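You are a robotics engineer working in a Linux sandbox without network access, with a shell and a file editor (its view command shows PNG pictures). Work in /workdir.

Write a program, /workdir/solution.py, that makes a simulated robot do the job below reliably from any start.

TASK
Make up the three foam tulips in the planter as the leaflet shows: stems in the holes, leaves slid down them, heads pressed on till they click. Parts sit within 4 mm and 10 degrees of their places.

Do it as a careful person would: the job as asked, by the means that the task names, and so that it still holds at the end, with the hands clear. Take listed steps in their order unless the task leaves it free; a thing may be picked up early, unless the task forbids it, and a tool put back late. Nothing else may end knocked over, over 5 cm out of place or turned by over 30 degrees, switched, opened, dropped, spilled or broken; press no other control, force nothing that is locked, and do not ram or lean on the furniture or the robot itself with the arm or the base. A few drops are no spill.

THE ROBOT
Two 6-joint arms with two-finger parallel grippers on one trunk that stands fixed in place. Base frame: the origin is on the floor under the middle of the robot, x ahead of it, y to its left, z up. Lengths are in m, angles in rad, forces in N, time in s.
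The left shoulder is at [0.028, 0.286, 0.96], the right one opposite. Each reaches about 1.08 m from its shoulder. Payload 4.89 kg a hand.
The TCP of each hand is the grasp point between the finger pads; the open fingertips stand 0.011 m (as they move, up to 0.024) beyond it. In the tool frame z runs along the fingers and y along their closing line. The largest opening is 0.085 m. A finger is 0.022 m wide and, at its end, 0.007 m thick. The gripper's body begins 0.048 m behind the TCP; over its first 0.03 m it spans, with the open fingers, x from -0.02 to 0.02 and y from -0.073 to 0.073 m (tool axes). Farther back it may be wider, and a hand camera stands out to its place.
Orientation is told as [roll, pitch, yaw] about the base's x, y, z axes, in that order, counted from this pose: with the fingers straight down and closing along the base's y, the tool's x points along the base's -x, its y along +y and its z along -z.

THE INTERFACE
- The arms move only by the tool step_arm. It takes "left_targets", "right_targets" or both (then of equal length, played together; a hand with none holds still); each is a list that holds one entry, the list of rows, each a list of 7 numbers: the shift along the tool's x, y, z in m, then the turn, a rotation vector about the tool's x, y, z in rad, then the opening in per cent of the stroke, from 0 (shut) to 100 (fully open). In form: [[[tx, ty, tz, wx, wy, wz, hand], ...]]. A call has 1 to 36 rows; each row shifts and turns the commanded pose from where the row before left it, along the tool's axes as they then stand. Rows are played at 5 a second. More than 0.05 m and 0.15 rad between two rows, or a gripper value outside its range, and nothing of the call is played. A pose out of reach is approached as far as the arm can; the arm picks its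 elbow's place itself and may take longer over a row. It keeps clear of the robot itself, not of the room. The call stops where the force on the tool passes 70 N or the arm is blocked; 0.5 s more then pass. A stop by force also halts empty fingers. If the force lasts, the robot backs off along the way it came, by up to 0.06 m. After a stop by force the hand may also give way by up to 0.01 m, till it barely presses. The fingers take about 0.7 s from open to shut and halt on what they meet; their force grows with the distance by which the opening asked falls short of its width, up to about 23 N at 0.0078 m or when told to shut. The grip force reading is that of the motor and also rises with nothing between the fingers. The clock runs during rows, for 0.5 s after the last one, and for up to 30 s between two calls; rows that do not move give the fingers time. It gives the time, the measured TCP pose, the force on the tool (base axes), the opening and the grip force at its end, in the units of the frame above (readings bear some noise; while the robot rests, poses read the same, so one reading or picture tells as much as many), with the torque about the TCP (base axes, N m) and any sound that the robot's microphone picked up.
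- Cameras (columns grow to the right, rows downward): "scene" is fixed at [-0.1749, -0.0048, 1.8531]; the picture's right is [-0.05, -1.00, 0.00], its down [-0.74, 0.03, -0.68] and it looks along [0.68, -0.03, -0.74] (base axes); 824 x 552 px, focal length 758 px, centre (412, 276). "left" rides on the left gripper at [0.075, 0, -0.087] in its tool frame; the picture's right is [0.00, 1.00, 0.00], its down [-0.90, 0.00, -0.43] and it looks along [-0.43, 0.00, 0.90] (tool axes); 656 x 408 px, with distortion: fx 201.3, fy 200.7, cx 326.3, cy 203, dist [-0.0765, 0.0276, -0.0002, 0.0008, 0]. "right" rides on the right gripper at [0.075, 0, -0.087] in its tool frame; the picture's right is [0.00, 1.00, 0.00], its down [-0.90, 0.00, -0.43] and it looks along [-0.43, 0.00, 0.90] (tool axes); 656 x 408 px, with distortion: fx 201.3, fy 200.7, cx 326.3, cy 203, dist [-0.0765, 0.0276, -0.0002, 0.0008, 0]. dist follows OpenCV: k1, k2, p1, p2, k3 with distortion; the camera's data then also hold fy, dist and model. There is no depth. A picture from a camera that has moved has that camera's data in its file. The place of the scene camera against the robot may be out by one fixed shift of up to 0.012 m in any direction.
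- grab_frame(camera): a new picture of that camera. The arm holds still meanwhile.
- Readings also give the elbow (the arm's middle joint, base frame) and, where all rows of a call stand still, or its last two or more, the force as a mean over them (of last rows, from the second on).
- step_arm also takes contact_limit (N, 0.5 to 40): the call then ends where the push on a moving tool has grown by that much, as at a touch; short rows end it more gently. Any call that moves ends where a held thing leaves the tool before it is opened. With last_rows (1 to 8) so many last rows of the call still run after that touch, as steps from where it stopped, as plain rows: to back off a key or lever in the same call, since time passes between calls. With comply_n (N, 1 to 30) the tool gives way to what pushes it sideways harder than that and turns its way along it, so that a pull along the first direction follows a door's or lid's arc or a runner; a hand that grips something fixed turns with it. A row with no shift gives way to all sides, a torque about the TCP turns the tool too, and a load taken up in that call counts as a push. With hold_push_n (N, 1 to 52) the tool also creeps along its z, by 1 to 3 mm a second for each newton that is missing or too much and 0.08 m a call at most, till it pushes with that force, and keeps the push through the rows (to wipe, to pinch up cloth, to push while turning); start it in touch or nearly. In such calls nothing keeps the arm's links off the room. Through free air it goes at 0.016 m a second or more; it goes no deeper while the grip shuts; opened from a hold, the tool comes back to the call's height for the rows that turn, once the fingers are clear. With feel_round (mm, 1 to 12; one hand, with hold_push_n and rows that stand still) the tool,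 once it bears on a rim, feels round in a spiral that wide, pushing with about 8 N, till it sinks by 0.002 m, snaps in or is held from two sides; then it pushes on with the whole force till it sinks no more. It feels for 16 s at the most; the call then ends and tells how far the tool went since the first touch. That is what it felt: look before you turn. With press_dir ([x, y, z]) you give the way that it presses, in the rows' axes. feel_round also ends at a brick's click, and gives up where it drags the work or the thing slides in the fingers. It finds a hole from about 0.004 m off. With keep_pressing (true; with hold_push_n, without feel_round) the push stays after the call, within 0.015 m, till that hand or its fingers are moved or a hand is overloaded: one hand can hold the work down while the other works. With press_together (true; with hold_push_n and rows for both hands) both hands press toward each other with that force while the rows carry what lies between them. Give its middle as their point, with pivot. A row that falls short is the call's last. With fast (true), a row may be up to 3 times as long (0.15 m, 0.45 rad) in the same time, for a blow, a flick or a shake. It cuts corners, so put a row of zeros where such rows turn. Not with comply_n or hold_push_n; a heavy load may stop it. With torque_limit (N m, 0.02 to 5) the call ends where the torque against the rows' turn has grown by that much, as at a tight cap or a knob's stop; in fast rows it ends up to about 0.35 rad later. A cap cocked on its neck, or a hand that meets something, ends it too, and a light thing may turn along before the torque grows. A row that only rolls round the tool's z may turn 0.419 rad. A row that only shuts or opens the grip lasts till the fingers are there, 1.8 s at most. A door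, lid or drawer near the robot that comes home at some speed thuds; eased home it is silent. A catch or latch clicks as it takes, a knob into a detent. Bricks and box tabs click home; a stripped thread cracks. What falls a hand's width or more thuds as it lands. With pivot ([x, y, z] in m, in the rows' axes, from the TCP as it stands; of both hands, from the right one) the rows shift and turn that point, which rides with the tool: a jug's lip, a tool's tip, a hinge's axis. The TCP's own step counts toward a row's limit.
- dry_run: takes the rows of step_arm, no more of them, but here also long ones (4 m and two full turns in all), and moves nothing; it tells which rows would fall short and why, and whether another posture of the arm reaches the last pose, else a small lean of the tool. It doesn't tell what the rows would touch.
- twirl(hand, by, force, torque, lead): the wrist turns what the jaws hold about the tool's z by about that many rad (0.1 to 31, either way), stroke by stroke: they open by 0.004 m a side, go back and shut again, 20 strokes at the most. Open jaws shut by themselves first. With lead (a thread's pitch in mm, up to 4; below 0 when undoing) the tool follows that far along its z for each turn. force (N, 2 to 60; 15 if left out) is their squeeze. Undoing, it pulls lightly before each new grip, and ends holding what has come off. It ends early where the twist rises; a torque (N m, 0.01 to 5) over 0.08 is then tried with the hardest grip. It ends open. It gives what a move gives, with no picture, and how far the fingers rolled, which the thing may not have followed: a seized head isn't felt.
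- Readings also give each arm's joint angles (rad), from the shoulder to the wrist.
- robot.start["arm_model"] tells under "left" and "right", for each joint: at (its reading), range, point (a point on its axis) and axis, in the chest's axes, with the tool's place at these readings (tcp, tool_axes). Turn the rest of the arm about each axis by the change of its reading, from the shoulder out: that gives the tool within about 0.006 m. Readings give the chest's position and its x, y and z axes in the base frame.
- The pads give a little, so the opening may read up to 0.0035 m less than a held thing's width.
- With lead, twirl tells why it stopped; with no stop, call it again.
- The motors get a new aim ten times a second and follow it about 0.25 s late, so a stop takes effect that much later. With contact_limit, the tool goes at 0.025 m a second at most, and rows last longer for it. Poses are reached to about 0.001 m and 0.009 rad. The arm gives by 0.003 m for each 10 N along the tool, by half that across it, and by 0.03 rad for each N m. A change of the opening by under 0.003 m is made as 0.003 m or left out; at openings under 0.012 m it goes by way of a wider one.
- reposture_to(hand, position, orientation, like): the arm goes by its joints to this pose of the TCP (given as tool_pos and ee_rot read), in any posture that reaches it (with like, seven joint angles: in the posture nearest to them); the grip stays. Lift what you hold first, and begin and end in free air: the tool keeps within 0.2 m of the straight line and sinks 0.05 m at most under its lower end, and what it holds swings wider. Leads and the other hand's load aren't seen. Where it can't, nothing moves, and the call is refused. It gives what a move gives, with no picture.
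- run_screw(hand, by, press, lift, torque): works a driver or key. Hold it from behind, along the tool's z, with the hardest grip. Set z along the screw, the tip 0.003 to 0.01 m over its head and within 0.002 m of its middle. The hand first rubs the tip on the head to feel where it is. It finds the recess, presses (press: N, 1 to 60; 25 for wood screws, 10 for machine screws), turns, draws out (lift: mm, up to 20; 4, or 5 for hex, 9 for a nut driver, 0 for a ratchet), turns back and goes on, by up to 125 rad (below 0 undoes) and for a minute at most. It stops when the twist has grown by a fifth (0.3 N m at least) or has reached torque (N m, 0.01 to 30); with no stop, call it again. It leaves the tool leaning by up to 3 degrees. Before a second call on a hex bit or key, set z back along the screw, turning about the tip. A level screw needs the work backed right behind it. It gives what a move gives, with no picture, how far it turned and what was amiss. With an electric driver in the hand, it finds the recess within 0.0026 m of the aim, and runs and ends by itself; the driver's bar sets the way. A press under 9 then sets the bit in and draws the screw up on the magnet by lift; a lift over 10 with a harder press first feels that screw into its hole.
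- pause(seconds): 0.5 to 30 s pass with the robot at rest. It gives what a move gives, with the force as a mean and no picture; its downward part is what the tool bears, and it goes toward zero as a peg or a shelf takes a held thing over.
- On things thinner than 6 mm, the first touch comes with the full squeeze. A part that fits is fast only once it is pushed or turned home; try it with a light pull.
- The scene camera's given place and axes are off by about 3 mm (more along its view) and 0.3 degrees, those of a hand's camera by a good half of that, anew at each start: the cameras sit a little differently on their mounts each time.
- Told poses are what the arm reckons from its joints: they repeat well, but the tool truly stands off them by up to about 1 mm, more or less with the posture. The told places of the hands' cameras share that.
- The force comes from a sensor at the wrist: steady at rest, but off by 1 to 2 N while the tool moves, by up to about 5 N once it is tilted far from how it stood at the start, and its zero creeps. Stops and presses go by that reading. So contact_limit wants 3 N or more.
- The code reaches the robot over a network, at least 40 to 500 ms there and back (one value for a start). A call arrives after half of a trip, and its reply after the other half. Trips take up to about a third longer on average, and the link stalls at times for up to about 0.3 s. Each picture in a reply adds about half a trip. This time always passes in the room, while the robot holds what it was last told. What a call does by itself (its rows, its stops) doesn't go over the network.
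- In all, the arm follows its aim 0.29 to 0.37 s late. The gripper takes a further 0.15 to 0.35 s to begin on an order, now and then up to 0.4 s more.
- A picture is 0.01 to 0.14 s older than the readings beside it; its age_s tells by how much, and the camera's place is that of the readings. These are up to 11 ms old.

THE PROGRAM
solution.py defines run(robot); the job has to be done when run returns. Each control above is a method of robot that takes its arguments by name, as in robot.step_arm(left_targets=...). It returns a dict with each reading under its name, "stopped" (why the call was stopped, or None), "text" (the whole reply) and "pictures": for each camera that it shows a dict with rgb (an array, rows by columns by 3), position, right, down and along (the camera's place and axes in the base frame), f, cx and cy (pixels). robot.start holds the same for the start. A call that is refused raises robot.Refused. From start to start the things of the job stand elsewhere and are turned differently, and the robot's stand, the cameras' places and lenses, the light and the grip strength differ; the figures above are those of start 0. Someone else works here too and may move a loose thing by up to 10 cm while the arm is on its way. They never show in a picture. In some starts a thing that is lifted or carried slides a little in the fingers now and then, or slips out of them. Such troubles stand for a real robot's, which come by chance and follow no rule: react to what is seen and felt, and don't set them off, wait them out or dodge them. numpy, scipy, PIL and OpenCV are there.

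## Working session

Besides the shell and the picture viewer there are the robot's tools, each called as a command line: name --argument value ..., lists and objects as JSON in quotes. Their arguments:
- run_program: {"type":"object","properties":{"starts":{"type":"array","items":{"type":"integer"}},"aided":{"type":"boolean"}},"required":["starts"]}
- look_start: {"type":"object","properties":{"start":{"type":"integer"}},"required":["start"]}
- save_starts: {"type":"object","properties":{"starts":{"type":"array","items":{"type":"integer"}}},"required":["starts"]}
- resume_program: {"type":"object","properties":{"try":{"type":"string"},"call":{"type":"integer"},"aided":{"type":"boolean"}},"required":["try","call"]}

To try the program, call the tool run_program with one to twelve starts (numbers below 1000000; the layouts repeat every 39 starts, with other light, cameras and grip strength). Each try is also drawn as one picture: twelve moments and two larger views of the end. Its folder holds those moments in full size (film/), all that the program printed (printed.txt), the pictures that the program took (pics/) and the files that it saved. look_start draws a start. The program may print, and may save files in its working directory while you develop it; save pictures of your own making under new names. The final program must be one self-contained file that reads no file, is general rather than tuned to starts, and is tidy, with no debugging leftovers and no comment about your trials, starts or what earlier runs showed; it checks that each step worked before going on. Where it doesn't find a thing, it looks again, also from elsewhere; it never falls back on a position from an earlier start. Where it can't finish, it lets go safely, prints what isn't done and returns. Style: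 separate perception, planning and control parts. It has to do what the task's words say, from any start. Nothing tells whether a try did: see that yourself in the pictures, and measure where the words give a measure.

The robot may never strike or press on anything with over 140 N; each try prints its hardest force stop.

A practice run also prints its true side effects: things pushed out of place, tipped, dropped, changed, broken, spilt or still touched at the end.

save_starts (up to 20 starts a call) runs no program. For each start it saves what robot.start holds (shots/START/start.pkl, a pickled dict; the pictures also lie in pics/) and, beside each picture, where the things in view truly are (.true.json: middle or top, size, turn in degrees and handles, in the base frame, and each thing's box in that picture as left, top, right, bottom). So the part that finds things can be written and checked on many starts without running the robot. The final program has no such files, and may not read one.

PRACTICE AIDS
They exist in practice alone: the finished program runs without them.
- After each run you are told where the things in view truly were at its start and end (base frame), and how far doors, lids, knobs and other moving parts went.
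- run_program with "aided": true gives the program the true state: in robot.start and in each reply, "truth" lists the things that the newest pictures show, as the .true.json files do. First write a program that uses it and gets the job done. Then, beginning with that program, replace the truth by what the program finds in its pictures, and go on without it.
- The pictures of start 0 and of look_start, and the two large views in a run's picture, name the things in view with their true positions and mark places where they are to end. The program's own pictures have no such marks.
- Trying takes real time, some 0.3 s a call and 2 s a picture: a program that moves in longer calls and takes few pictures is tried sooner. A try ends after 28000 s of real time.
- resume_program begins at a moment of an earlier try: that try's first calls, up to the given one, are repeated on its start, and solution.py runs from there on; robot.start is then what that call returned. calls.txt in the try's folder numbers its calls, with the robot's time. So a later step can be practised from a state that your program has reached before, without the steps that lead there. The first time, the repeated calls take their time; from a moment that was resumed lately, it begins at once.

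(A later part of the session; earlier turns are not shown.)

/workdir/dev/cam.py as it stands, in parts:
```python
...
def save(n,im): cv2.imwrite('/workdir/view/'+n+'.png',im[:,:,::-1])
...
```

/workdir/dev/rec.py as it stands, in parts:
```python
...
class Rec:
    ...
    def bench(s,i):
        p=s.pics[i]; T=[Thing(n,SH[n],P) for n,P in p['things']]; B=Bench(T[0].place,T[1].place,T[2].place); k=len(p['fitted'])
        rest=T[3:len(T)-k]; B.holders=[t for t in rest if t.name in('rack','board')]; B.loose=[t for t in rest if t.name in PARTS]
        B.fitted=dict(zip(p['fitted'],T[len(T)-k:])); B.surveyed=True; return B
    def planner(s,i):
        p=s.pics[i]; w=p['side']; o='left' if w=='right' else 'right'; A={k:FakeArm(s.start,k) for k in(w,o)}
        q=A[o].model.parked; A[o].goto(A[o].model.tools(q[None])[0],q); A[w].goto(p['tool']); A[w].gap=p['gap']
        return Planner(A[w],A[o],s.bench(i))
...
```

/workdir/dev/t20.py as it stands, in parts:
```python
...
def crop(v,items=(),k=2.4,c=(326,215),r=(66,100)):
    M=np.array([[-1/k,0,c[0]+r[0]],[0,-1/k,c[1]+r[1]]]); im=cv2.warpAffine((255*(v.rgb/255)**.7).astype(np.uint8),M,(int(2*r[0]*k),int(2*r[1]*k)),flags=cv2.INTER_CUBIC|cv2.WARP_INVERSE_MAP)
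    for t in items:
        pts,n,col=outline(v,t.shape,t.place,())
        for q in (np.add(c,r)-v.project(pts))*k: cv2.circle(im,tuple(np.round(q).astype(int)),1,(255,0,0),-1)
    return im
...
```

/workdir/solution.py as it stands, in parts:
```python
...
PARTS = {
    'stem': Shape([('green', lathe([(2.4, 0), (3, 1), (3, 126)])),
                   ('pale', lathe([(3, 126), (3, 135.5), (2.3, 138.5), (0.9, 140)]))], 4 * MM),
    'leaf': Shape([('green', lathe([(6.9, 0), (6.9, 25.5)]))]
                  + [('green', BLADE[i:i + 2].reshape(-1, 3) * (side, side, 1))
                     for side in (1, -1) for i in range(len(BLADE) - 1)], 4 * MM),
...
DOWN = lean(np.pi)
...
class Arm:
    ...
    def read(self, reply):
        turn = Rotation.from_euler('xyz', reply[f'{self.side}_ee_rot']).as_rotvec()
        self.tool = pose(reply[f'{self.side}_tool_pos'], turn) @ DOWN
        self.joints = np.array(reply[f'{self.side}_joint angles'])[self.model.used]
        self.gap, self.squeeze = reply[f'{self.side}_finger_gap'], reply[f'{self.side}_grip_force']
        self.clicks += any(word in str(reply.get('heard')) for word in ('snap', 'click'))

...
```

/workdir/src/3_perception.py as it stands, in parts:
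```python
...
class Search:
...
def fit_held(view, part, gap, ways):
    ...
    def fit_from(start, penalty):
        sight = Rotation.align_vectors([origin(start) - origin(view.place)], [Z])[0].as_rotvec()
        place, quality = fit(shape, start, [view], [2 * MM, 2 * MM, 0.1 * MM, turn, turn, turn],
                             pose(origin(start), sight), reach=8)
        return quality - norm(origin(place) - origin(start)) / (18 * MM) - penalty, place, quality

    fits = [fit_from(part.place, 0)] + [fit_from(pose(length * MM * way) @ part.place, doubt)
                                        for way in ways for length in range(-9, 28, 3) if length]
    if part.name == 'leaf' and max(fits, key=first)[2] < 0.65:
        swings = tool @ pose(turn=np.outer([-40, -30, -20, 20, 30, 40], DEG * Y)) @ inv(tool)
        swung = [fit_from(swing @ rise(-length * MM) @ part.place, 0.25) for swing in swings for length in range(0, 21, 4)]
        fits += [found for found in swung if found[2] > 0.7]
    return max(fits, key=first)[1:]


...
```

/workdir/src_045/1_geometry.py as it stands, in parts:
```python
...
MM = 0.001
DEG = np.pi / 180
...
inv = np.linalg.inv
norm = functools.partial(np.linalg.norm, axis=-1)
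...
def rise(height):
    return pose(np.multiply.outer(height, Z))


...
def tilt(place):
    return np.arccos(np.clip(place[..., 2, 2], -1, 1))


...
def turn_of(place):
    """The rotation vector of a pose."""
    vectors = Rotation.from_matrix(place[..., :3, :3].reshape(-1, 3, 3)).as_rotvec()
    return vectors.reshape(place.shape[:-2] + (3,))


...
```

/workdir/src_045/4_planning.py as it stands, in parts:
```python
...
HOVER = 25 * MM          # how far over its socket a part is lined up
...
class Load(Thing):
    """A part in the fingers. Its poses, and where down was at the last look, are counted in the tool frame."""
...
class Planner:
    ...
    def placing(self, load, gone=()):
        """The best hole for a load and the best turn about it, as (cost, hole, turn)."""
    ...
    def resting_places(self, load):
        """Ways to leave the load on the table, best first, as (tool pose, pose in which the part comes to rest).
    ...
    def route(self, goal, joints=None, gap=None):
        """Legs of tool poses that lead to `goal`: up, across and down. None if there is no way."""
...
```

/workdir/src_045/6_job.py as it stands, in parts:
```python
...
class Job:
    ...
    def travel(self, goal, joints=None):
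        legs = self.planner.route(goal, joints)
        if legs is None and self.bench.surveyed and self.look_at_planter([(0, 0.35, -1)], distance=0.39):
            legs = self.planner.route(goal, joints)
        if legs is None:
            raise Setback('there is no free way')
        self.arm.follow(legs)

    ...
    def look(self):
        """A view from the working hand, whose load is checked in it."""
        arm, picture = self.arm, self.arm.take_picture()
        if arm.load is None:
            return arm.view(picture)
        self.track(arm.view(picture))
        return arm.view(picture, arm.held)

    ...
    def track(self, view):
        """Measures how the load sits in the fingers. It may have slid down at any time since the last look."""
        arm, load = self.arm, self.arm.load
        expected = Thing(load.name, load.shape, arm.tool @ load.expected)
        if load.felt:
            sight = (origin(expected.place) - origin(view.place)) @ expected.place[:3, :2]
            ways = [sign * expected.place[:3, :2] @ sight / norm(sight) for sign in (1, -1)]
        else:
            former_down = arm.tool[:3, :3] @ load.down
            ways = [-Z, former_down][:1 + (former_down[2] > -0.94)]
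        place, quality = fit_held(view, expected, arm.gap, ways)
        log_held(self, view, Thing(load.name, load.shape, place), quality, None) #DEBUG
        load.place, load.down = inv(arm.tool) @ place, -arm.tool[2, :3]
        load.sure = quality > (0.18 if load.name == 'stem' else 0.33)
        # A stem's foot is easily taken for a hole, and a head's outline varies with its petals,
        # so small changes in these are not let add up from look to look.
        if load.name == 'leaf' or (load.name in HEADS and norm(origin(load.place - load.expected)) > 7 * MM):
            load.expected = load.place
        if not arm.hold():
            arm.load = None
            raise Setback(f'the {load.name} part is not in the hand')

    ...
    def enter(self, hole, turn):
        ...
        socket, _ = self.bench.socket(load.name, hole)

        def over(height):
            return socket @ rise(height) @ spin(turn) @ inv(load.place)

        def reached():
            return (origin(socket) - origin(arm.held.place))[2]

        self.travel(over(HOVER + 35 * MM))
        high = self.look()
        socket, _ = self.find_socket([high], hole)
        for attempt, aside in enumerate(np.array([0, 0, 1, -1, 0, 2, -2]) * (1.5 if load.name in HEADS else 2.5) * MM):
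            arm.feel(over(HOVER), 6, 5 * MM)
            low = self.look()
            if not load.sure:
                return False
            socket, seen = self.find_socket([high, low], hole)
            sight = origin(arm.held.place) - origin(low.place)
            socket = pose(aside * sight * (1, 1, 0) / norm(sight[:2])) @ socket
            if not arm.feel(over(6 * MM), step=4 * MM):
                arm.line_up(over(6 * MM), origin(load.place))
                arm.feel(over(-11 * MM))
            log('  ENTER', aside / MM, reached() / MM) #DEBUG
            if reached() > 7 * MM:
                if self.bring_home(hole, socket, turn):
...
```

```bash
cd /workdir; grep -n "def recover" -B2 -A22 src/6_job.py; grep -n "def advance" -A28 src/6_job.py; grep -n "def travel" -A14 src/6_job.py; grep -n "def route" -A45 src/4_planning.py; grep -n "^def " src/1_geometry.py; grep -n "^PATIENCE" src/*.py
```

```text
576-        return True
577-
578:    def recover(self):
579-        """Backs off, and takes stock of the load and the bench."""
580-        arm = self.arm
581-        arm.feel(rise(65 * MM) @ arm.tool if arm.load else arm.tool @ rise(-40 * MM), 15, 5 * MM)
582-        if arm.load:
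583-            self.look()
584-        self.survey()
585-
586-    def work(self):
587-        self.find_bench()
588-        in_doubt, most = True, 0
589-        while self.idle < PATIENCE:
590-            try:
591-                if in_doubt:
592-                    self.recover()
593-                in_doubt = False
594-                if not self.advance():
595-                    return
596-            except TROUBLES as trouble:
597-                print(f'Setback: {trouble}')
598-                log('SETBACK', trouble, '' if isinstance(trouble, Setback) else 'EXC ' + traceback.format_exc()) #DEBUG
599-                in_doubt = True
600-            self.idle = 0 if len(self.bench.fitted) > most else self.idle + 1
562:    def advance(self):
563-        """Does what is due next. Returns False once nothing is."""
564-        due = [name for name, hole in STEPS if (name, hole) not in self.bench.fitted]
565-        unpressed = [step for step in self.bench.fitted if self.presses.get(step)]
566-        if self.arm.load:
567-            self.fit_load()
568-        elif unpressed:
569-            self.press(unpressed[0], self.presses[unpressed[0]][0])
570-        elif not self.trued and set(due) in (set(HEADS), set()):
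571-            self.true_up()
572-        elif due:
573-            self.fetch(due[0])
574-        else:
575-            return False
576-        return True
577-
578-    def recover(self):
579-        """Backs off, and takes stock of the load and the bench."""
580-        arm = self.arm
581-        arm.feel(rise(65 * MM) @ arm.tool if arm.load else arm.tool @ rise(-40 * MM), 15, 5 * MM)
582-        if arm.load:
583-            self.look()
584-        self.survey()
585-
586-    def work(self):
587-        self.find_bench()
588-        in_doubt, most = True, 0
589-        while self.idle < PATIENCE:
590-            try:
43:    def travel(self, goal, joints=None):
44-        legs = self.planner.route(goal, joints)
45-        if legs is None and self.bench.surveyed and self.look_at_planter([(0, 0.35, -1)], distance=0.39):
46-            legs = self.planner.route(goal, joints)
47-        if legs is None:
48-            raise Setback('there is no free way')
49-        self.arm.follow(legs)
50-
51-    def set_fingers(self, opening):
52-        """Sets the empty fingers, first drawing them back from anything that they would meet."""
53-        arm = self.arm
54-        if opening != arm.opening:
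55-            tool = self.planner.finger_room(opening)
56-            if norm(origin(tool) - origin(arm.tool)) > 1 * MM:
57-                log('  ROOM', norm(origin(tool) - origin(arm.tool)) / MM) #DEBUG
460:    def route(self, goal, joints=None, gap=None):
461-        """Legs of tool poses that lead to `goal`: up, across and down. None if there is no way."""
462-        start, now, load, gap = self.arm.tool, self.arm.joints, self.arm.load, gap or self.arm.gap
463-        last = self.model.solve(goal[None])[0][0] if joints is None else joints
464-        ends = np.array([start, goal])
465-        need = min(12 * MM, self.clearance(ends, np.array([now, last]), gap, load=load).min() - 2 * MM)
466-        levels = TABLE_TOP + np.array([0, 15, 19, 23, 27, 31, 35, 40, 48]) / 100
467-        inward = (self.model.points[0] - origin(ends)) * (1, 1, 0)
468-        things = cKDTree(np.vstack([thing.cloud for thing in self.bench.things()]))
469-        demands = dict.fromkeys([(12 * MM, BERTH * bool(load)), (12 * MM, 0), (need, 0)])
470-        for (wide, berth), level, straight in itertools.product(demands, levels, (True, False)):
471-            lifts = (level - ends[:, 2, 3]).clip(0)
472-            raised = rise(lifts) @ ends
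473-            too_far = ~np.isfinite(self.model.solve(raised, np.array([now, last]))[1])
474-            raised = pose(0.6 * inward * (lifts * too_far)[:, None]) @ raised
475-            (begin, end), strain = self.model.solve(raised, np.array([now, last]))
476-            if not np.isfinite(strain[lifts > 0]).all():
477-                continue
478-            count = int(max(norm(origin(raised[1]) - origin(raised[0])) / 0.02, np.abs(end - begin).max() / 0.07)) + 2
479-            seeds = np.linspace(begin, end, count)
480-            across = self.model.tools(seeds)
481-            if straight:
482-                across = at(np.linspace(*origin(raised), count), across)
483-            across[[0, -1]] = raised
484-            if things.query(origin(across))[0].min() < berth:
485-                continue
486-            up, down = between(start, raised[0], 8), between(raised[1], goal, 8)
487-            path = np.concatenate([up, across, down])
488-            seeds = np.concatenate([np.linspace(now, begin, 8), seeds, np.linspace(end, last, 8)])
489-            found, strain = self.model.solve(path, seeds)
490-            if np.isfinite(strain[9:-9]).all() and np.abs(np.diff(found, axis=0)).max() < 0.3:
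491-                room = self.clearance(path, found, gap, load=load)
492-                if room.min() > need and room[8:-8].min() > wide:
493-                    return [up, across, down]
494-        return None
495-
496-
497-def on_pads(points):
498-    """How far within the outline of the pads points lie, counted from the middle of the fingertips."""
499-    return np.minimum(11 * MM - np.abs(points[..., 0]), PAD_LENGTH / 2 - np.abs(points[..., 2] + PAD_LENGTH / 2))
500-
501-
502-def clasp(points):
503-    """How the fingers would close on a part's points, as (middle, width, cost).
504-
505-    The two contacts should face each other and lie well within the pads, or the part spins out.
31:def pose(position=(0, 0, 0), turn=(0, 0, 0)):
42:def rise(height):
46:def spin(angle):
50:def lean(angle):
54:def origin(place):
58:def axis(place):
62:def heading(place):
66:def tilt(place):
70:def is_lying(place):
74:def turn_of(place):
80:def at(position, place):
85:def apply(place, points):
89:def wrap(angle, period=2 * np.pi):
93:def ramp(value, low, high):
98:def between(start, end, count):
105:def paced(path, step, turn, eased=False):
158:def every(*choices):
163:def box(xs, ys, zs):
167:def lathe(profile, centre=(0, 0), sides=16):
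173:def rounded_box(length, width, corner, zs):
178:def prism(outline_yz, half_width):
src/6_job.py:6:PATIENCE = 14               # how many actions in a row may bring no progress
```

```bash
cd /workdir; sed -n 74,78p src/1_geometry.py; python3 - <<'E'
p='src/6_job.py'; s=open(p).read()
s=s.replace('''        arm, load = self.arm, self.arm.load
        socket, _ = self.bench.socket(load.name, hole)

        def over(height):''','''        arm, load = self.arm, self.arm.load
        socket, _ = self.bench.socket(load.name, hole)
        planned = load.place

        def over(height):''')
s=s.replace('''        self.travel(over(HOVER + 35 * MM))
        high = self.look()
''','''        def swung():
            return norm(turn_of(inv(planned) @ load.place)) > 15 * DEG

        self.travel(over(HOVER + 35 * MM))
        high = self.look()
        if swung():
            return False
''')
s=s.replace('''            if not load.sure:
                return False
            socket, seen''','''            if swung() or not load.sure:
                return False
            socket, seen''')
open(p,'w').write(s)
p='src/3_perception.py'; s=open(p).read()
s=s.replace('''        swung = [fit_from(swing @ rise(-length * MM) @ part.place, 0.25) for swing in swings for length in range(0, 21, 4)]
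''','''        swung = [fit_from(swing @ rise(-length * MM) @ part.place, 0.25)
                 for swing in swings for length in range(0, 21, 4)]
''')
open(p,'w').write(s)
E
sed -n 398,435p src/4_planning.py
cd dev; cat > t113.py <<'E'
exec(open('t110.py').read())
from rec import Rec
for name in ('038_start193','038_start195'):
    R=Rec(name); idx=[i for i,p in enumerate(R.pics) if p.get('name')=='leaf' and 'held' in p]
    i=idx[1]; PL=R.planner(i); PL.arm.gap=.016
    load=Load('leaf',PARTS['leaf'],L,.019,-PL.arm.tool[2,:3],L); PL.arm.load=load
    t0=time.time(); ways=PL.resting_places(load)
    print(name,len(ways),[(round(tilt(w[0]@DOWN)/DEG),round(tilt(w[1])/DEG),PL.route(rise(.05)@w[0]) is not None) for w in ways[:4]],load.release,PL.placing(load),time.time()-t0)
E
python t113.py | tail -3; cd ..; dev/build.sh final; diff dev/final_045.py solution.py; awk 'length>120' solution.py
```

```text
def turn_of(place):
    """The rotation vector of a pose."""
    vectors = Rotation.from_matrix(place[..., :3, :3].reshape(-1, 3, 3)).as_rotvec()
    return vectors.reshape(place.shape[:-2] + (3,))

    def resting_places(self, load):
        """Ways to leave the load on the table, best first, as (tool pose, pose in which the part comes to rest).

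        A stem is laid down, or leant over so that it falls the right way. Other parts are rather stood up.
        """
        spots = apply(self.bench.table.place, box(np.arange(-0.4, 0.41, 0.02), np.arange(-0.15, 0.14, 0.02), [0]))
        chosen, hanging = [], self.arm.tool @ load.place
        for spot in spots[np.argsort(self.crowding(spots[:, None]))]:
            if len(chosen) < 10 and all(norm(spot - other) > 0.05 for other in chosen):
                chosen.append(spot)
        if load.name == 'stem':
            ways = [(lean(side * 90 * DEG), -side * short * DEG, short / 8) for side in (1, -1) for short in (0, 35)]
        else:
            ways = [(np.eye(4), 0, 0)] + [(at(0 * Z, hanging), 0, 6)] * bool(is_lying(hanging))
        stages = [(0 * Z, back * MM, load.release) for back in (0, 30, 70)] + [(60 * MM * Z, 0, load.width)]
        found = []
        for (attitude, short, extra), spot in itertools.product(ways, chosen):
            rests = spin(np.arange(0, 360, 20) * DEG) @ attitude @ pose(-load.shape.middle)
            rests = pose(spot) @ rise(-apply(rests[0], load.shape.cloud)[:, 2].min()) @ rests
            tools = rests @ lean(short) @ inv(load.place)
            slant = tilt(tools[0] @ DOWN)
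            if slant < 85 * DEG:
                # A lying part is best taken up again if its top points toward the robot.
                costs = 3 * axis(rests) @ self.bench.table.place[:3, 1]
                costs += self.crowding(apply(rests, load.shape.cloud[::5])) + self.rate(tools, stages)
                best = costs.argmin()
                found.append((costs[best] + extra + 8 * ramp(slant, 45 * DEG, 80 * DEG), tools[best], rests[best]))
        return [(tool, rest) for cost, tool, rest in sorted(found, key=first) if np.isfinite(cost)]

    def pinch(self, leaf, turn):
        """A tool pose whose fingers, as they close round a blade of a fitted leaf, turn the leaf by `turn`."""
        side, slant, flip = every((0, 180), (0, 15, 30, 45), (0, 180)) * DEG
        tools = (leaf.place @ spin(turn + side) @ pose(PINCH_POINT) @ lean(slant) @ spin(flip) @ DOWN
                 @ rise(3 * MM - fingertip(PINCH_GAP)))
        stages = [(0 * Z, back * MM, gap) for back in (0, 20, 50) for gap in (PINCH_GAP, PINCH_OPENING)]
        cost = self.rate(tools, stages, gone=[leaf]) + slant / (30 * DEG)
        return tools[cost.argmin()] if np.isfinite(cost.min()) else None

124 q 0.704380554149195 tool tilt 0.5517607307944775 tcp [0.45 0.05 0.83] foot [0.44 0.05 0.79] tilt 1.2568964528376556 d [-2.26  0.32 -0.38]
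128 q 0.9078928905389121 tool tilt 0.2694841072621684 tcp [ 0.81 -0.17  0.98] foot [ 0.79 -0.18  0.94] tilt 28.029379053073125 d [-19.64  -9.63  -5.77]
130 q 0.8687182071018564 tool tilt 4.124275602163319 tcp [ 0.81 -0.17  0.94] foot [ 0.79 -0.18  0.9 ] tilt 24.79510604105906 d [-0.3  -0.07 -0.15]
2209 solution.py
887c887,888
<     shifted along one of the directions `ways`. How far a stem has slid does not show and has to be felt.
---
>     shifted along one of the directions `ways`, or, for a leaf, far better swung about the fingers' closing line.
>     How far a stem has slid does not show and has to be felt.
897,899c898,899
<     freedom, fits = [2 * MM, 2 * MM, 0.1 * MM, turn, turn, turn], []
<     for slide in [0 * Z] + [length * MM * way for way in ways for length in range(-9, 28, 3) if length]:
<         start = pose(slide) @ part.place
---
> 
>     def fit_from(start, penalty):
901,902c901,911
<         place, quality = fit(shape, start, [view], freedom, pose(origin(start), sight), reach=8)
<         fits.append((quality - norm(origin(place) - origin(start)) / (18 * MM) - doubt * slide.any(), place, quality))
---
>         place, quality = fit(shape, start, [view], [2 * MM, 2 * MM, 0.1 * MM, turn, turn, turn],
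>                              pose(origin(start), sight), reach=8)
>         return quality - norm(origin(place) - origin(start)) / (18 * MM) - penalty, place, quality
> 
>     fits = [fit_from(part.place, 0)] + [fit_from(pose(length * MM * way) @ part.place, doubt)
>                                         for way in ways for length in range(-9, 28, 3) if length]
>     if part.name == 'leaf' and max(fits, key=first)[2] < 0.65:
>         swings = tool @ pose(turn=np.outer([-40, -30, -20, 20, 30, 40], DEG * Y)) @ inv(tool)
>         swung = [fit_from(swing @ rise(-length * MM) @ part.place, 0.25)
>                  for swing in swings for length in range(0, 21, 4)]
>         fits += [found for found in swung if found[2] > 0.7]
1950a1960
>         planned = load.place
1957a1968,1970
>         def swung():
>             return norm(turn_of(inv(planned) @ load.place)) > 15 * DEG
> 
1959a1973,1974
>         if swung():
>             return False
1964c1979
<             if not load.sure:
---
>             if swung() or not load.sure:
Traceback (most recent call last):
  File "/workdir/dev/t113.py", line 4, in <module>
    R=Rec(name); idx=[i for i,p in enumerate(R.pics) if p.get('name')=='leaf' and 'held' in p]
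  File "/workdir/dev/rec.py", line 10, in __init__
    d=glob.glob('/workdir/runs/'+d)[0]; s.r=pickle.load(open(d+'/rec.pkl','rb')); s.pics=s.r['pics']; s.start=s.r['start']; s.cams={c:Camera() for c in('scene','left','right')}
      ~~~~~~~~~~~~~~~~~~~~~~~~~~~~~^^^
IndexError: list index out of range
```

```bash
cd /workdir/dev; sed -i "s/('038_start193','038_start195')/('038_start192','038_start197')/" t113.py; python t113.py | tail -2; cd ..; python - <<'E'
import ast,sys
ast.parse(open('solution.py').read())
ns={}; exec(compile(open('solution.py').read(),'s','exec'),ns); print('ok', 'DEBUG' in open('solution.py').read())
E
cp solution.py dev/final_047.py; ls runs | sed 's/.*start//' | sort -n | uniq | tail -15 | tr '\n' ' '
```

```text
038_start192 15 [(28, 0, True), (28, 0, True), (28, 0, True), (28, 0, True)] 0.07 (np.float64(0.006771836147156506), 1, np.float64(0.0)) 1.1246137619018555
038_start197 16 [(28, 0, True), (28, 0, True), (28, 0, True), (28, 0, True)] 0.07 (np.float64(0.07111220960247684), 1, np.float64(0.0)) 1.0636937618255615
ok False
238 239 240 241 242 243 244 247 252 253 255 257 258 261 266 
```

run_program --starts '[258,267,268,269,270,271,272,273,274,275,297]'

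```text
start 258: the program ran to its end; ended at 1289 s after 443 calls; force stops 0; side effects: none; picture: runs/047_start258/film.png
truly, at the start (base frame, m): tulip planter middle [0.81, -0.169, 0.749], turned -39.0 degrees; tulip stem middle [0.882, -0.375, 0.796], turned -32.0 degrees; tulip stem middle [0.914, -0.322, 0.796], turned -32.0 degrees; tulip stem middle [0.947, -0.27, 0.796], turned -32.0 degrees; tulip leaf sleeve middle [0.446, 0.053, 0.757], turned 98.0 degrees; tulip leaf sleeve middle [0.528, 0.082, 0.739], turned -45.0 degrees; tulip leaf sleeve middle [0.643, 0.13, 0.757], turned 99.0 degrees; tulip head middle [0.577, -0.084, 0.76], turned -118.0 degrees; tulip head middle [0.667, 0.0, 0.76], turned 176.0 degrees; tulip head middle [0.7, -0.201, 0.75], turned 89.0 degrees; leaf board middle [0.577, 0.025, 0.733], turned -45.0 degrees; flower board middle [0.634, -0.054, 0.73], turned -43.0 degrees; leaflet middle [0.911, -0.008, 0.853], turned -45.0 degrees
truly, at the end (base frame, m): tulip planter middle [0.81, -0.169, 0.749], turned -39.0 degrees; tulip stem middle [0.771, -0.138, 0.798], turned -8.0 degrees; tulip stem middle [0.849, -0.201, 0.798], turned -24.0 degrees; tulip stem middle [0.811, -0.17, 0.818], turned -28.0 degrees; tulip leaf sleeve middle [0.811, -0.169, 0.813], turned 21.0 degrees; tulip leaf sleeve middle [0.829, -0.11, 0.737], turned -160.0 degrees; tulip leaf sleeve middle [0.771, -0.138, 0.813], turned 23.0 degrees; tulip head middle [0.577, -0.084, 0.76], turned -118.0 degrees; tulip head middle [0.667, 0.0, 0.76], turned 176.0 degrees; tulip head middle [0.7, -0.201, 0.75], turned 89.0 degrees
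Setback: a move was stopped in row 5 (right hand): the held thing left the tool
Setback: the leaf part is not in the hand
Setback: a move was stopped in row 27 (right hand): the held thing left the tool
Setback: the leaf part is not in the hand
Setback: a move was stopped in row 20 (right hand): the held thing left the tool
Setback: the leaf part is not in the hand
Setback: no leaf part is to be seen
Setback: no leaf part is to be seen
Setback: the planter may have been moved
Setback: no leaf part is to be seen
Stopping: no more progress is being made
Not done: the leaf of tulip 3 is not fitted; the pink head of tulip 1 is not fitted; the white head of tulip 3 is not fitted; the yellow head of tulip 2 is not fitted.

start 267: the program ran to its end; ended at 738 s after 300 calls; force stops 0; side effects: none; picture: runs/047_start267/film.png
truly, at the start (base frame, m): tulip planter middle [0.717, -0.133, 0.749], turned -45.0 degrees; tulip stem middle [0.847, -0.406, 0.796], turned -42.0 degrees; tulip stem middle [0.889, -0.36, 0.796], turned -42.0 degrees; tulip stem middle [0.93, -0.314, 0.796], turned -42.0 degrees; tulip leaf sleeve middle [0.634, -0.208, 0.757], turned -114.0 degrees; tulip leaf sleeve middle [0.515, 0.168, 0.757], turned 78.0 degrees; tulip leaf sleeve middle [0.618, 0.17, 0.757], turned 9.0 degrees; tulip head middle [0.368, 0.076, 0.75], turned 122.0 degrees; tulip head middle [0.82, -0.298, 0.75], turned 36.0 degrees; tulip head middle [0.748, -0.272, 0.75], turned 146.0 degrees; leaf board middle [0.506, 0.026, 0.733], turned -45.0 degrees; flower board middle [0.581, -0.049, 0.73], turned -45.0 degrees; leaflet middle [0.849, -0.019, 0.853], turned -46.0 degrees
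truly, at the end (base frame, m): tulip planter middle [0.717, -0.133, 0.749], turned -45.0 degrees; tulip stem middle [0.681, -0.097, 0.798], turned -27.0 degrees; tulip stem middle [0.752, -0.168, 0.798], turned -24.0 degrees; tulip stem middle [0.717, -0.133, 0.818], turned -29.0 degrees; tulip leaf sleeve middle [0.681, -0.097, 0.813], turned -161.0 degrees; tulip leaf sleeve middle [0.717, -0.132, 0.813], turned 21.0 degrees; tulip leaf sleeve middle [0.752, -0.168, 0.813], turned 21.0 degrees; tulip head middle [0.68, -0.096, 0.884], turned 91.0 degrees; tulip head middle [0.717, -0.133, 0.904], turned 56.0 degrees; tulip head middle [0.753, -0.168, 0.884], turned 152.0 degrees
The three tulips are made up.

start 268: the program ran to its end; ended at 875 s after 362 calls; force stops 0; side effects: none; picture: runs/047_start268/film.png
truly, at the start (base frame, m): tulip planter middle [0.709, -0.183, 0.749], turned 135.0 degrees; tulip stem middle [0.785, -0.401, 0.796], turned -15.0 degrees; tulip stem middle [0.801, -0.341, 0.796], turned -15.0 degrees; tulip stem middle [0.816, -0.281, 0.796], turned -15.0 degrees; tulip leaf sleeve middle [0.407, 0.068, 0.757], turned 58.0 degrees; tulip leaf sleeve middle [0.517, 0.129, 0.757], turned 20.0 degrees; tulip leaf sleeve middle [0.474, -0.035, 0.767], turned -115.0 degrees; tulip head middle [0.649, -0.25, 0.75], turned 27.0 degrees; tulip head middle [0.615, -0.067, 0.76], turned -141.0 degrees; tulip head middle [0.583, -0.208, 0.75], turned -102.0 degrees; stem rack middle [0.799, -0.342, 0.736], turned -15.0 degrees; leaf board middle [0.471, -0.01, 0.733], turned -45.0 degrees; flower board middle [0.55, -0.077, 0.73], turned -51.0 degrees; leaflet middle [0.834, -0.07, 0.853], turned -46.0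 degrees
truly, at the end (base frame, m): tulip planter middle [0.709, -0.183, 0.749], turned 135.0 degrees; tulip stem middle [0.675, -0.148, 0.798], turned -1.0 degrees; tulip stem middle [0.709, -0.183, 0.818], turned 4.0 degrees; tulip stem middle [0.745, -0.219, 0.798], turned -17.0 degrees; tulip leaf sleeve middle [0.709, -0.183, 0.813], turned 17.0 degrees; tulip leaf sleeve middle [0.745, -0.219, 0.813], turned 22.0 degrees; tulip leaf sleeve middle [0.675, -0.148, 0.813], turned 21.0 degrees; tulip head middle [0.746, -0.219, 0.884], turned 22.0 degrees; tulip head middle [0.709, -0.184, 0.904], turned -153.0 degrees; tulip head middle [0.675, -0.147, 0.884], turned -99.0 degrees
The three tulips are made up.

start 269: the program ran to its end; ended at 598 s after 270 calls; force stops 0; side effects: none; picture: runs/047_start269/film.png
truly, at the start (base frame, m): tulip planter middle [0.755, -0.093, 0.749], turned -53.0 degrees; tulip stem middle [0.896, -0.35, 0.796], turned -25.0 degrees; tulip stem middle [0.922, -0.294, 0.796], turned -25.0 degrees; tulip stem middle [0.948, -0.237, 0.796], turned -25.0 degrees; tulip leaf sleeve middle [0.468, 0.103, 0.757], turned 29.0 degrees; tulip leaf sleeve middle [0.608, 0.089, 0.767], turned 84.0 degrees; tulip leaf sleeve middle [0.558, 0.21, 0.757], turned -8.0 degrees; tulip head middle [0.726, -0.251, 0.75], turned 126.0 degrees; tulip head middle [0.656, -0.132, 0.75], turned -2.0 degrees; tulip head middle [0.579, -0.041, 0.76], turned 72.0 degrees; leaf board middle [0.555, 0.067, 0.733], turned -43.0 degrees; flower board middle [0.609, -0.032, 0.73], turned -50.0 degrees; leaflet middle [0.873, 0.037, 0.853], turned -45.0 degrees
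truly, at the end (base frame, m): tulip planter middle [0.755, -0.093, 0.749], turned -53.0 degrees; tulip stem middle [0.725, -0.053, 0.798], turned -8.0 degrees; tulip stem middle [0.785, -0.133, 0.798], turned -11.0 degrees; tulip stem middle [0.754, -0.093, 0.818], turned -7.0 degrees; tulip leaf sleeve middle [0.754, -0.093, 0.813], turned 7.0 degrees; tulip leaf sleeve middle [0.784, -0.132, 0.813], turned 6.0 degrees; tulip leaf sleeve middle [0.724, -0.053, 0.813], turned 15.0 degrees; tulip head middle [0.726, -0.053, 0.884], turned 134.0 degrees; tulip head middle [0.754, -0.093, 0.904], turned -49.0 degrees; tulip head middle [0.785, -0.133, 0.884], turned 62.0 degrees
The three tulips are made up.

start 270: the program ran to its end; ended at 572 s after 262 calls; force stops 0; side effects: none; picture: runs/047_start270/film.png
truly, at the start (base frame, m): tulip planter middle [0.71, -0.143, 0.749], turned 133.0 degrees; tulip stem middle [0.817, -0.374, 0.796], turned -70.0 degrees; tulip stem middle [0.875, -0.352, 0.796], turned -70.0 degrees; tulip stem middle [0.934, -0.331, 0.796], turned -70.0 degrees; tulip leaf sleeve middle [0.612, 0.176, 0.757], turned -138.0 degrees; tulip leaf sleeve middle [0.444, 0.102, 0.757], turned -138.0 degrees; tulip leaf sleeve middle [0.515, 0.161, 0.757], turned 157.0 degrees; tulip head middle [0.579, -0.164, 0.75], turned -143.0 degrees; tulip head middle [0.769, -0.274, 0.75], turned 152.0 degrees; tulip head middle [0.649, -0.222, 0.75], turned -159.0 degrees; leaf board middle [0.506, 0.026, 0.733], turned -45.0 degrees; flower board middle [0.581, -0.049, 0.73], turned -45.0 degrees; leaflet middle [0.841, -0.008, 0.853], turned -45.0 degrees; stem rack middle [0.874, -0.351, 0.736], turned -70.0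 degrees
truly, at the end (base frame, m): tulip planter middle [0.71, -0.143, 0.749], turned 133.0 degrees; tulip stem middle [0.675, -0.105, 0.798], turned -48.0 degrees; tulip stem middle [0.744, -0.18, 0.798], turned -62.0 degrees; tulip stem middle [0.709, -0.142, 0.818], turned -58.0 degrees; tulip leaf sleeve middle [0.744, -0.179, 0.813], turned -163.0 degrees; tulip leaf sleeve middle [0.676, -0.106, 0.813], turned -161.0 degrees; tulip leaf sleeve middle [0.71, -0.142, 0.813], turned 13.0 degrees; tulip head middle [0.745, -0.18, 0.884], turned -152.0 degrees; tulip head middle [0.709, -0.141, 0.904], turned -173.0 degrees; tulip head middle [0.674, -0.104, 0.884], turned -151.0 degrees
The three tulips are made up.

start 271: the program ran to its end; ended at 728 s after 293 calls; force stops 0; side effects: none; picture: runs/047_start271/film.png
truly, at the start (base frame, m): tulip planter middle [0.833, -0.223, 0.749], turned -142.0 degrees; tulip stem middle [0.877, -0.351, 0.796], turned -41.0 degrees; tulip stem middle [0.917, -0.304, 0.796], turned -41.0 degrees; tulip stem middle [0.957, -0.257, 0.796], turned -41.0 degrees; tulip leaf sleeve middle [0.731, -0.172, 0.757], turned -174.0 degrees; tulip leaf sleeve middle [0.699, 0.209, 0.757], turned 130.0 degrees; tulip leaf sleeve middle [0.657, 0.142, 0.757], turned -64.0 degrees; tulip head middle [0.76, -0.092, 0.75], turned -108.0 degrees; tulip head middle [0.647, -0.033, 0.76], turned -82.0 degrees; tulip head middle [0.464, 0.104, 0.75], turned -39.0 degrees; leaf board middle [0.577, 0.026, 0.733], turned -45.0 degrees; flower board middle [0.651, -0.054, 0.73], turned -38.0 degrees; leaflet middle [0.911, -0.008, 0.853], turned -45.0 degrees
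truly, at the end (base frame, m): tulip planter middle [0.833, -0.223, 0.749], turned -142.0 degrees; tulip stem middle [0.873, -0.192, 0.798], turned -23.0 degrees; tulip stem middle [0.794, -0.253, 0.798], turned -33.0 degrees; tulip stem middle [0.834, -0.223, 0.818], turned -34.0 degrees; tulip leaf sleeve middle [0.833, -0.222, 0.813], turned 98.0 degrees; tulip leaf sleeve middle [0.793, -0.253, 0.813], turned 99.0 degrees; tulip leaf sleeve middle [0.872, -0.192, 0.813], turned -77.0 degrees; tulip head middle [0.873, -0.192, 0.884], turned -126.0 degrees; tulip head middle [0.835, -0.224, 0.904], turned -97.0 degrees; tulip head middle [0.794, -0.253, 0.884], turned -80.0 degrees
The three tulips are made up.

start 272: the program ran to its end; ended at 987 s after 402 calls; force stops 0; side effects: none; picture: runs/047_start272/film.png
truly, at the start (base frame, m): tulip planter middle [0.75, -0.251, 0.749], turned 94.0 degrees; tulip stem middle [0.818, -0.397, 0.796], turned -58.0 degrees; tulip stem middle [0.87, -0.364, 0.796], turned -58.0 degrees; tulip stem middle [0.923, -0.331, 0.796], turned -58.0 degrees; tulip leaf sleeve middle [0.418, 0.002, 0.757], turned -78.0 degrees; tulip leaf sleeve middle [0.429, 0.101, 0.757], turned -72.0 degrees; tulip leaf sleeve middle [0.538, 0.087, 0.767], turned -146.0 degrees; tulip head middle [0.5, 0.153, 0.75], turned -26.0 degrees; tulip head middle [0.554, -0.091, 0.76], turned 22.0 degrees; tulip head middle [0.625, -0.186, 0.75], turned 120.0 degrees; leaf board middle [0.506, 0.026, 0.733], turned -45.0 degrees; flower board middle [0.587, -0.07, 0.73], turned -57.0 degrees; leaflet middle [0.825, -0.002, 0.853], turned -47.0 degrees
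truly, at the end (base frame, m): tulip planter middle [0.75, -0.251, 0.749], turned 94.0 degrees; tulip stem middle [0.754, -0.3, 0.798], turned -45.0 degrees; tulip stem middle [0.748, -0.201, 0.798], turned -47.0 degrees; tulip stem middle [0.751, -0.25, 0.818], turned -50.0 degrees; tulip leaf sleeve middle [0.748, -0.201, 0.813], turned -21.0 degrees; tulip leaf sleeve middle [0.751, -0.251, 0.813], turned -23.0 degrees; tulip leaf sleeve middle [0.754, -0.301, 0.813], turned -27.0 degrees; tulip head middle [0.753, -0.299, 0.884], turned -68.0 degrees; tulip head middle [0.753, -0.25, 0.904], turned 38.0 degrees; tulip head middle [0.749, -0.2, 0.884], turned 111.0 degrees
Setback: a move was stopped in row 11 (right hand): the held thing left the tool
Setback: the leaf part is not in the hand
The three tulips are made up.

start 273: the program ran to its end; ended at 1127 s after 461 calls; force stops 0; side effects: none; picture: runs/047_start273/film.png
truly, at the start (base frame, m): tulip planter middle [0.744, -0.089, 0.749], turned -50.0 degrees; tulip stem middle [0.847, -0.215, 0.796], turned -71.0 degrees; tulip stem middle [0.905, -0.195, 0.796], turned -71.0 degrees; tulip stem middle [0.964, -0.175, 0.796], turned -71.0 degrees; tulip leaf sleeve middle [0.465, 0.163, 0.757], turned -10.0 degrees; tulip leaf sleeve middle [0.625, -0.079, 0.757], turned 128.0 degrees; tulip leaf sleeve middle [0.601, -0.118, 0.757], turned -50.0 degrees; tulip head middle [0.531, 0.246, 0.75], turned -90.0 degrees; tulip head middle [0.654, -0.003, 0.738], turned -173.0 degrees; tulip head middle [0.666, -0.164, 0.75], turned -104.0 degrees; leaflet middle [0.768, 0.117, 0.853], turned -44.0 degrees; leaf board middle [0.506, 0.096, 0.733], turned -45.0 degrees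; flower board middle [0.581, 0.022, 0.73], turned -45.0 degrees; stem rack middle [0.904, -0.194, 0.736], turned -71.0 degrees
truly, at the end (base frame, m): tulip planter middle [0.744, -0.089, 0.749], turned -50.0 degrees; tulip stem middle [0.713, -0.051, 0.798], turned -61.0 degrees; tulip stem middle [0.776, -0.128, 0.798], turned -57.0 degrees; tulip stem middle [0.745, -0.089, 0.818], turned -67.0 degrees; tulip leaf sleeve middle [0.776, -0.127, 0.813], turned 13.0 degrees; tulip leaf sleeve middle [0.713, -0.05, 0.813], turned -164.0 degrees; tulip leaf sleeve middle [0.744, -0.089, 0.813], turned 19.0 degrees; tulip head middle [0.713, -0.051, 0.884], turned -115.0 degrees; tulip head middle [0.745, -0.09, 0.904], turned -104.0 degrees; tulip head middle [0.776, -0.128, 0.884], turned -99.0 degrees
The three tulips are made up.

start 274: the program ran to its end; ended at 597 s after 272 calls; force stops 0; side effects: none; picture: runs/047_start274/film.png
truly, at the start (base frame, m): tulip planter middle [0.688, -0.157, 0.749], turned -143.0 degrees; tulip stem middle [0.844, -0.397, 0.796], turned -58.0 degrees; tulip stem middle [0.897, -0.364, 0.796], turned -58.0 degrees; tulip stem middle [0.949, -0.33, 0.796], turned -58.0 degrees; tulip leaf sleeve middle [0.643, 0.126, 0.757], turned -9.0 degrees; tulip leaf sleeve middle [0.448, 0.016, 0.757], turned -148.0 degrees; tulip leaf sleeve middle [0.546, 0.158, 0.757], turned -11.0 degrees; tulip head middle [0.544, -0.111, 0.76], turned 111.0 degrees; tulip head middle [0.763, -0.282, 0.75], turned 9.0 degrees; tulip head middle [0.754, -0.379, 0.75], turned -91.0 degrees; stem rack middle [0.895, -0.363, 0.736], turned -58.0 degrees; leaf board middle [0.542, -0.01, 0.733], turned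 -45.0 degrees; flower board middle [0.616, -0.084, 0.73], turned -45.0 degrees
truly, at the end (base frame, m): tulip planter middle [0.688, -0.157, 0.749], turned -143.0 degrees; tulip stem middle [0.728, -0.128, 0.798], turned -26.0 degrees; tulip stem middle [0.648, -0.188, 0.798], turned -38.0 degrees; tulip stem middle [0.689, -0.158, 0.818], turned -33.0 degrees; tulip leaf sleeve middle [0.728, -0.128, 0.813], turned 101.0 degrees; tulip leaf sleeve middle [0.688, -0.157, 0.813], turned 99.0 degrees; tulip leaf sleeve middle [0.648, -0.187, 0.813], turned -79.0 degrees; tulip head middle [0.728, -0.129, 0.884], turned 103.0 degrees; tulip head middle [0.689, -0.158, 0.904], turned 51.0 degrees; tulip head middle [0.649, -0.188, 0.884], turned -80.0 degrees
The three tulips are made up.

start 275: the program ran to its end; ended at 684 s after 271 calls; force stops 0; side effects: none; picture: runs/047_start275/film.png
truly, at the start (base frame, m): tulip planter middle [0.705, -0.179, 0.749], turned -167.0 degrees; tulip stem middle [0.813, -0.386, 0.796], turned -54.0 degrees; tulip stem middle [0.864, -0.35, 0.796], turned -54.0 degrees; tulip stem middle [0.914, -0.314, 0.796], turned -54.0 degrees; tulip leaf sleeve middle [0.64, 0.151, 0.767], turned -17.0 degrees; tulip leaf sleeve middle [0.597, 0.084, 0.767], turned 96.0 degrees; tulip leaf sleeve middle [0.427, 0.018, 0.757], turned -167.0 degrees; tulip head middle [0.632, -0.087, 0.75], turned 156.0 degrees; tulip head middle [0.471, 0.169, 0.75], turned -1.0 degrees; tulip head middle [0.794, -0.277, 0.75], turned 54.0 degrees; leaf board middle [0.595, 0.117, 0.733], turned -44.0 degrees; stem rack middle [0.862, -0.349, 0.736], turned -54.0 degrees; flower board middle [0.581, -0.049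, 0.73], turned -45.0 degrees; leaflet middle [0.865, -0.036, 0.853], turned -46.0 degrees
truly, at the end (base frame, m): tulip planter middle [0.705, -0.179, 0.749], turned -167.0 degrees; tulip stem middle [0.656, -0.189, 0.798], turned -43.0 degrees; tulip stem middle [0.754, -0.168, 0.798], turned -50.0 degrees; tulip stem middle [0.706, -0.179, 0.818], turned -40.0 degrees; tulip leaf sleeve middle [0.754, -0.167, 0.813], turned -103.0 degrees; tulip leaf sleeve middle [0.705, -0.179, 0.813], turned 81.0 degrees; tulip leaf sleeve middle [0.656, -0.19, 0.813], turned 77.0 degrees; tulip head middle [0.754, -0.168, 0.884], turned 149.0 degrees; tulip head middle [0.707, -0.179, 0.904], turned -22.0 degrees; tulip head middle [0.655, -0.188, 0.884], turned 61.0 degrees
The three tulips are made up.

start 297: the program ran to its end; ended at 866 s after 387 calls; force stops 0; side effects: none; picture: runs/047_start297/film.png
truly, at the start (base frame, m): tulip planter middle [0.81, -0.168, 0.749], turned -39.0 degrees; tulip stem middle [0.882, -0.375, 0.796], turned -32.0 degrees; tulip stem middle [0.915, -0.322, 0.796], turned -32.0 degrees; tulip stem middle [0.947, -0.27, 0.796], turned -32.0 degrees; tulip leaf sleeve middle [0.446, 0.054, 0.757], turned 98.0 degrees; tulip leaf sleeve middle [0.528, 0.082, 0.739], turned -45.0 degrees; tulip leaf sleeve middle [0.643, 0.131, 0.757], turned 99.0 degrees; tulip head middle [0.577, -0.084, 0.76], turned -118.0 degrees; tulip head middle [0.667, 0.0, 0.76], turned 176.0 degrees; tulip head middle [0.7, -0.201, 0.75], turned 89.0 degrees; leaf board middle [0.577, 0.026, 0.733], turned -45.0 degrees; flower board middle [0.634, -0.054, 0.73], turned -43.0 degrees; leaflet middle [0.911, -0.008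, 0.853], turned -45.0 degrees
truly, at the end (base frame, m): tulip planter middle [0.81, -0.169, 0.749], turned -40.0 degrees; tulip stem middle [0.77, -0.137, 0.798], turned -21.0 degrees; tulip stem middle [0.848, -0.201, 0.798], turned -23.0 degrees; tulip stem middle [0.81, -0.169, 0.818], turned -17.0 degrees; tulip leaf sleeve middle [0.848, -0.201, 0.813], turned 28.0 degrees; tulip leaf sleeve middle [0.771, -0.137, 0.813], turned -153.0 degrees; tulip leaf sleeve middle [0.809, -0.169, 0.813], turned 27.0 degrees; tulip head middle [0.769, -0.137, 0.884], turned -115.0 degrees; tulip head middle [0.811, -0.169, 0.904], turned -168.0 degrees; tulip head middle [0.848, -0.201, 0.884], turned 87.0 degrees
The three tulips are made up.
```

```bash
cd /workdir; cmp solution.py dev/final_047.py && echo same; python3 - <<'E'
import numpy as np
from PIL import Image, ImageDraw
R={267:((.717,-.133,-45),[(.681,-.097),(.717,-.133),(.752,-.168)],[(.681,-.097,-161),(.717,-.132,21),(.752,-.168,21)],[(.68,-.096),(.717,-.133),(.753,-.168)]),
268:((.709,-.183,135),[(.675,-.148),(.709,-.183),(.745,-.219)],[(.709,-.183,17),(.745,-.219,22),(.675,-.148,21)],[(.746,-.219),(.709,-.184),(.675,-.147)]),
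269:((.755,-.093,-53),[(.725,-.053),(.785,-.133),(.754,-.093)],[(.754,-.093,7),(.784,-.132,6),(.724,-.053,15)],[(.726,-.053),(.754,-.093),(.785,-.133)]),
270:((.71,-.143,133),[(.675,-.105),(.744,-.18),(.709,-.142)],[(.744,-.179,-163),(.676,-.106,-161),(.71,-.142,13)],[(.745,-.18),(.709,-.141),(.674,-.104)]),
271:((.833,-.223,-142),[(.873,-.192),(.794,-.253),(.834,-.223)],[(.833,-.222,98),(.793,-.253,99),(.872,-.192,-77)],[(.873,-.192),(.835,-.224),(.794,-.253)]),
272:((.75,-.251,94),[(.754,-.3),(.748,-.201),(.751,-.25)],[(.748,-.201,-21),(.751,-.251,-23),(.754,-.301,-27)],[(.753,-.299),(.753,-.25),(.749,-.2)]),
273:((.744,-.089,-50),[(.713,-.051),(.776,-.128),(.745,-.089)],[(.776,-.127,13),(.713,-.05,-164),(.744,-.089,19)],[(.713,-.051),(.745,-.09),(.776,-.128)]),
274:((.688,-.157,-143),[(.728,-.128),(.648,-.188),(.689,-.158)],[(.728,-.128,101),(.688,-.157,99),(.648,-.187,-79)],[(.728,-.129),(.689,-.158),(.649,-.188)]),
275:((.705,-.179,-167),[(.656,-.189),(.754,-.168),(.706,-.179)],[(.754,-.167,-103),(.705,-.179,81),(.656,-.19,77)],[(.754,-.168),(.707,-.179),(.655,-.188)]),
297:((.81,-.169,-40),[(.77,-.137),(.848,-.201),(.81,-.169)],[(.848,-.201,28),(.771,-.137,-153),(.809,-.169,27)],[(.769,-.137),(.811,-.169),(.848,-.201)])}
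for s,(p,st,lf,hd) in R.items():
    a=np.radians(p[2]); H=np.array(p[:2])+np.outer([-.05,0,.05],[np.cos(a),np.sin(a)])
    e=lambda L:max(np.linalg.norm(H-np.array(q[:2]),axis=1).min() for q in L)*1e3
    print(s,'stem %.1f leaf %.1f head %.1f mm'%(e(st),e(lf),e(hd)),'leaf turn',[(q[2]-p[2]-64+90)%180-90 for q in lf])
S=Image.new('RGB',(1600,1200))
for k,s in enumerate([258,*R]):
    import glob
    f=sorted(glob.glob(f'runs/047_start{s}/film/11_*.png'))[0]; im=Image.open(f).convert('RGB'); w,h=im.size
    im=im.crop((int(w*.28),int(h*.2),int(w*.28)+int(h*.5),int(h*.7))).resize((400,400),Image.LANCZOS); ImageDraw.Draw(im).text((5,5),str(s),fill=(255,0,0)); S.paste(im,(k%4*400,k//4*400))
S.save('/tmp/ends.png')
E
```

```text
same
267 stem 0.9 leaf 1.0 head 2.3 mm leaf turn [0, 2, 2]
268 stem 1.4 leaf 1.4 head 1.8 mm leaf turn [-2, 3, 2]
269 stem 1.0 leaf 1.4 head 1.1 mm leaf turn [-4, -5, 4]
270 stem 1.7 leaf 1.0 head 3.1 mm leaf turn [0, 2, -4]
271 stem 1.0 leaf 1.0 head 2.2 mm leaf turn [-4, -3, 1]
272 stem 1.5 leaf 1.5 head 3.2 mm leaf turn [1, -1, -5]
273 stem 1.2 leaf 1.3 head 1.4 mm leaf turn [-1, 2, 5]
274 stem 1.4 leaf 1.1 head 2.1 mm leaf turn [0, -2, 0]
275 stem 1.3 leaf 0.8 head 2.6 mm leaf turn [0, 4, 0]
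297 stem 1.7 leaf 1.0 head 2.7 mm leaf turn [4, 3, 3]
```

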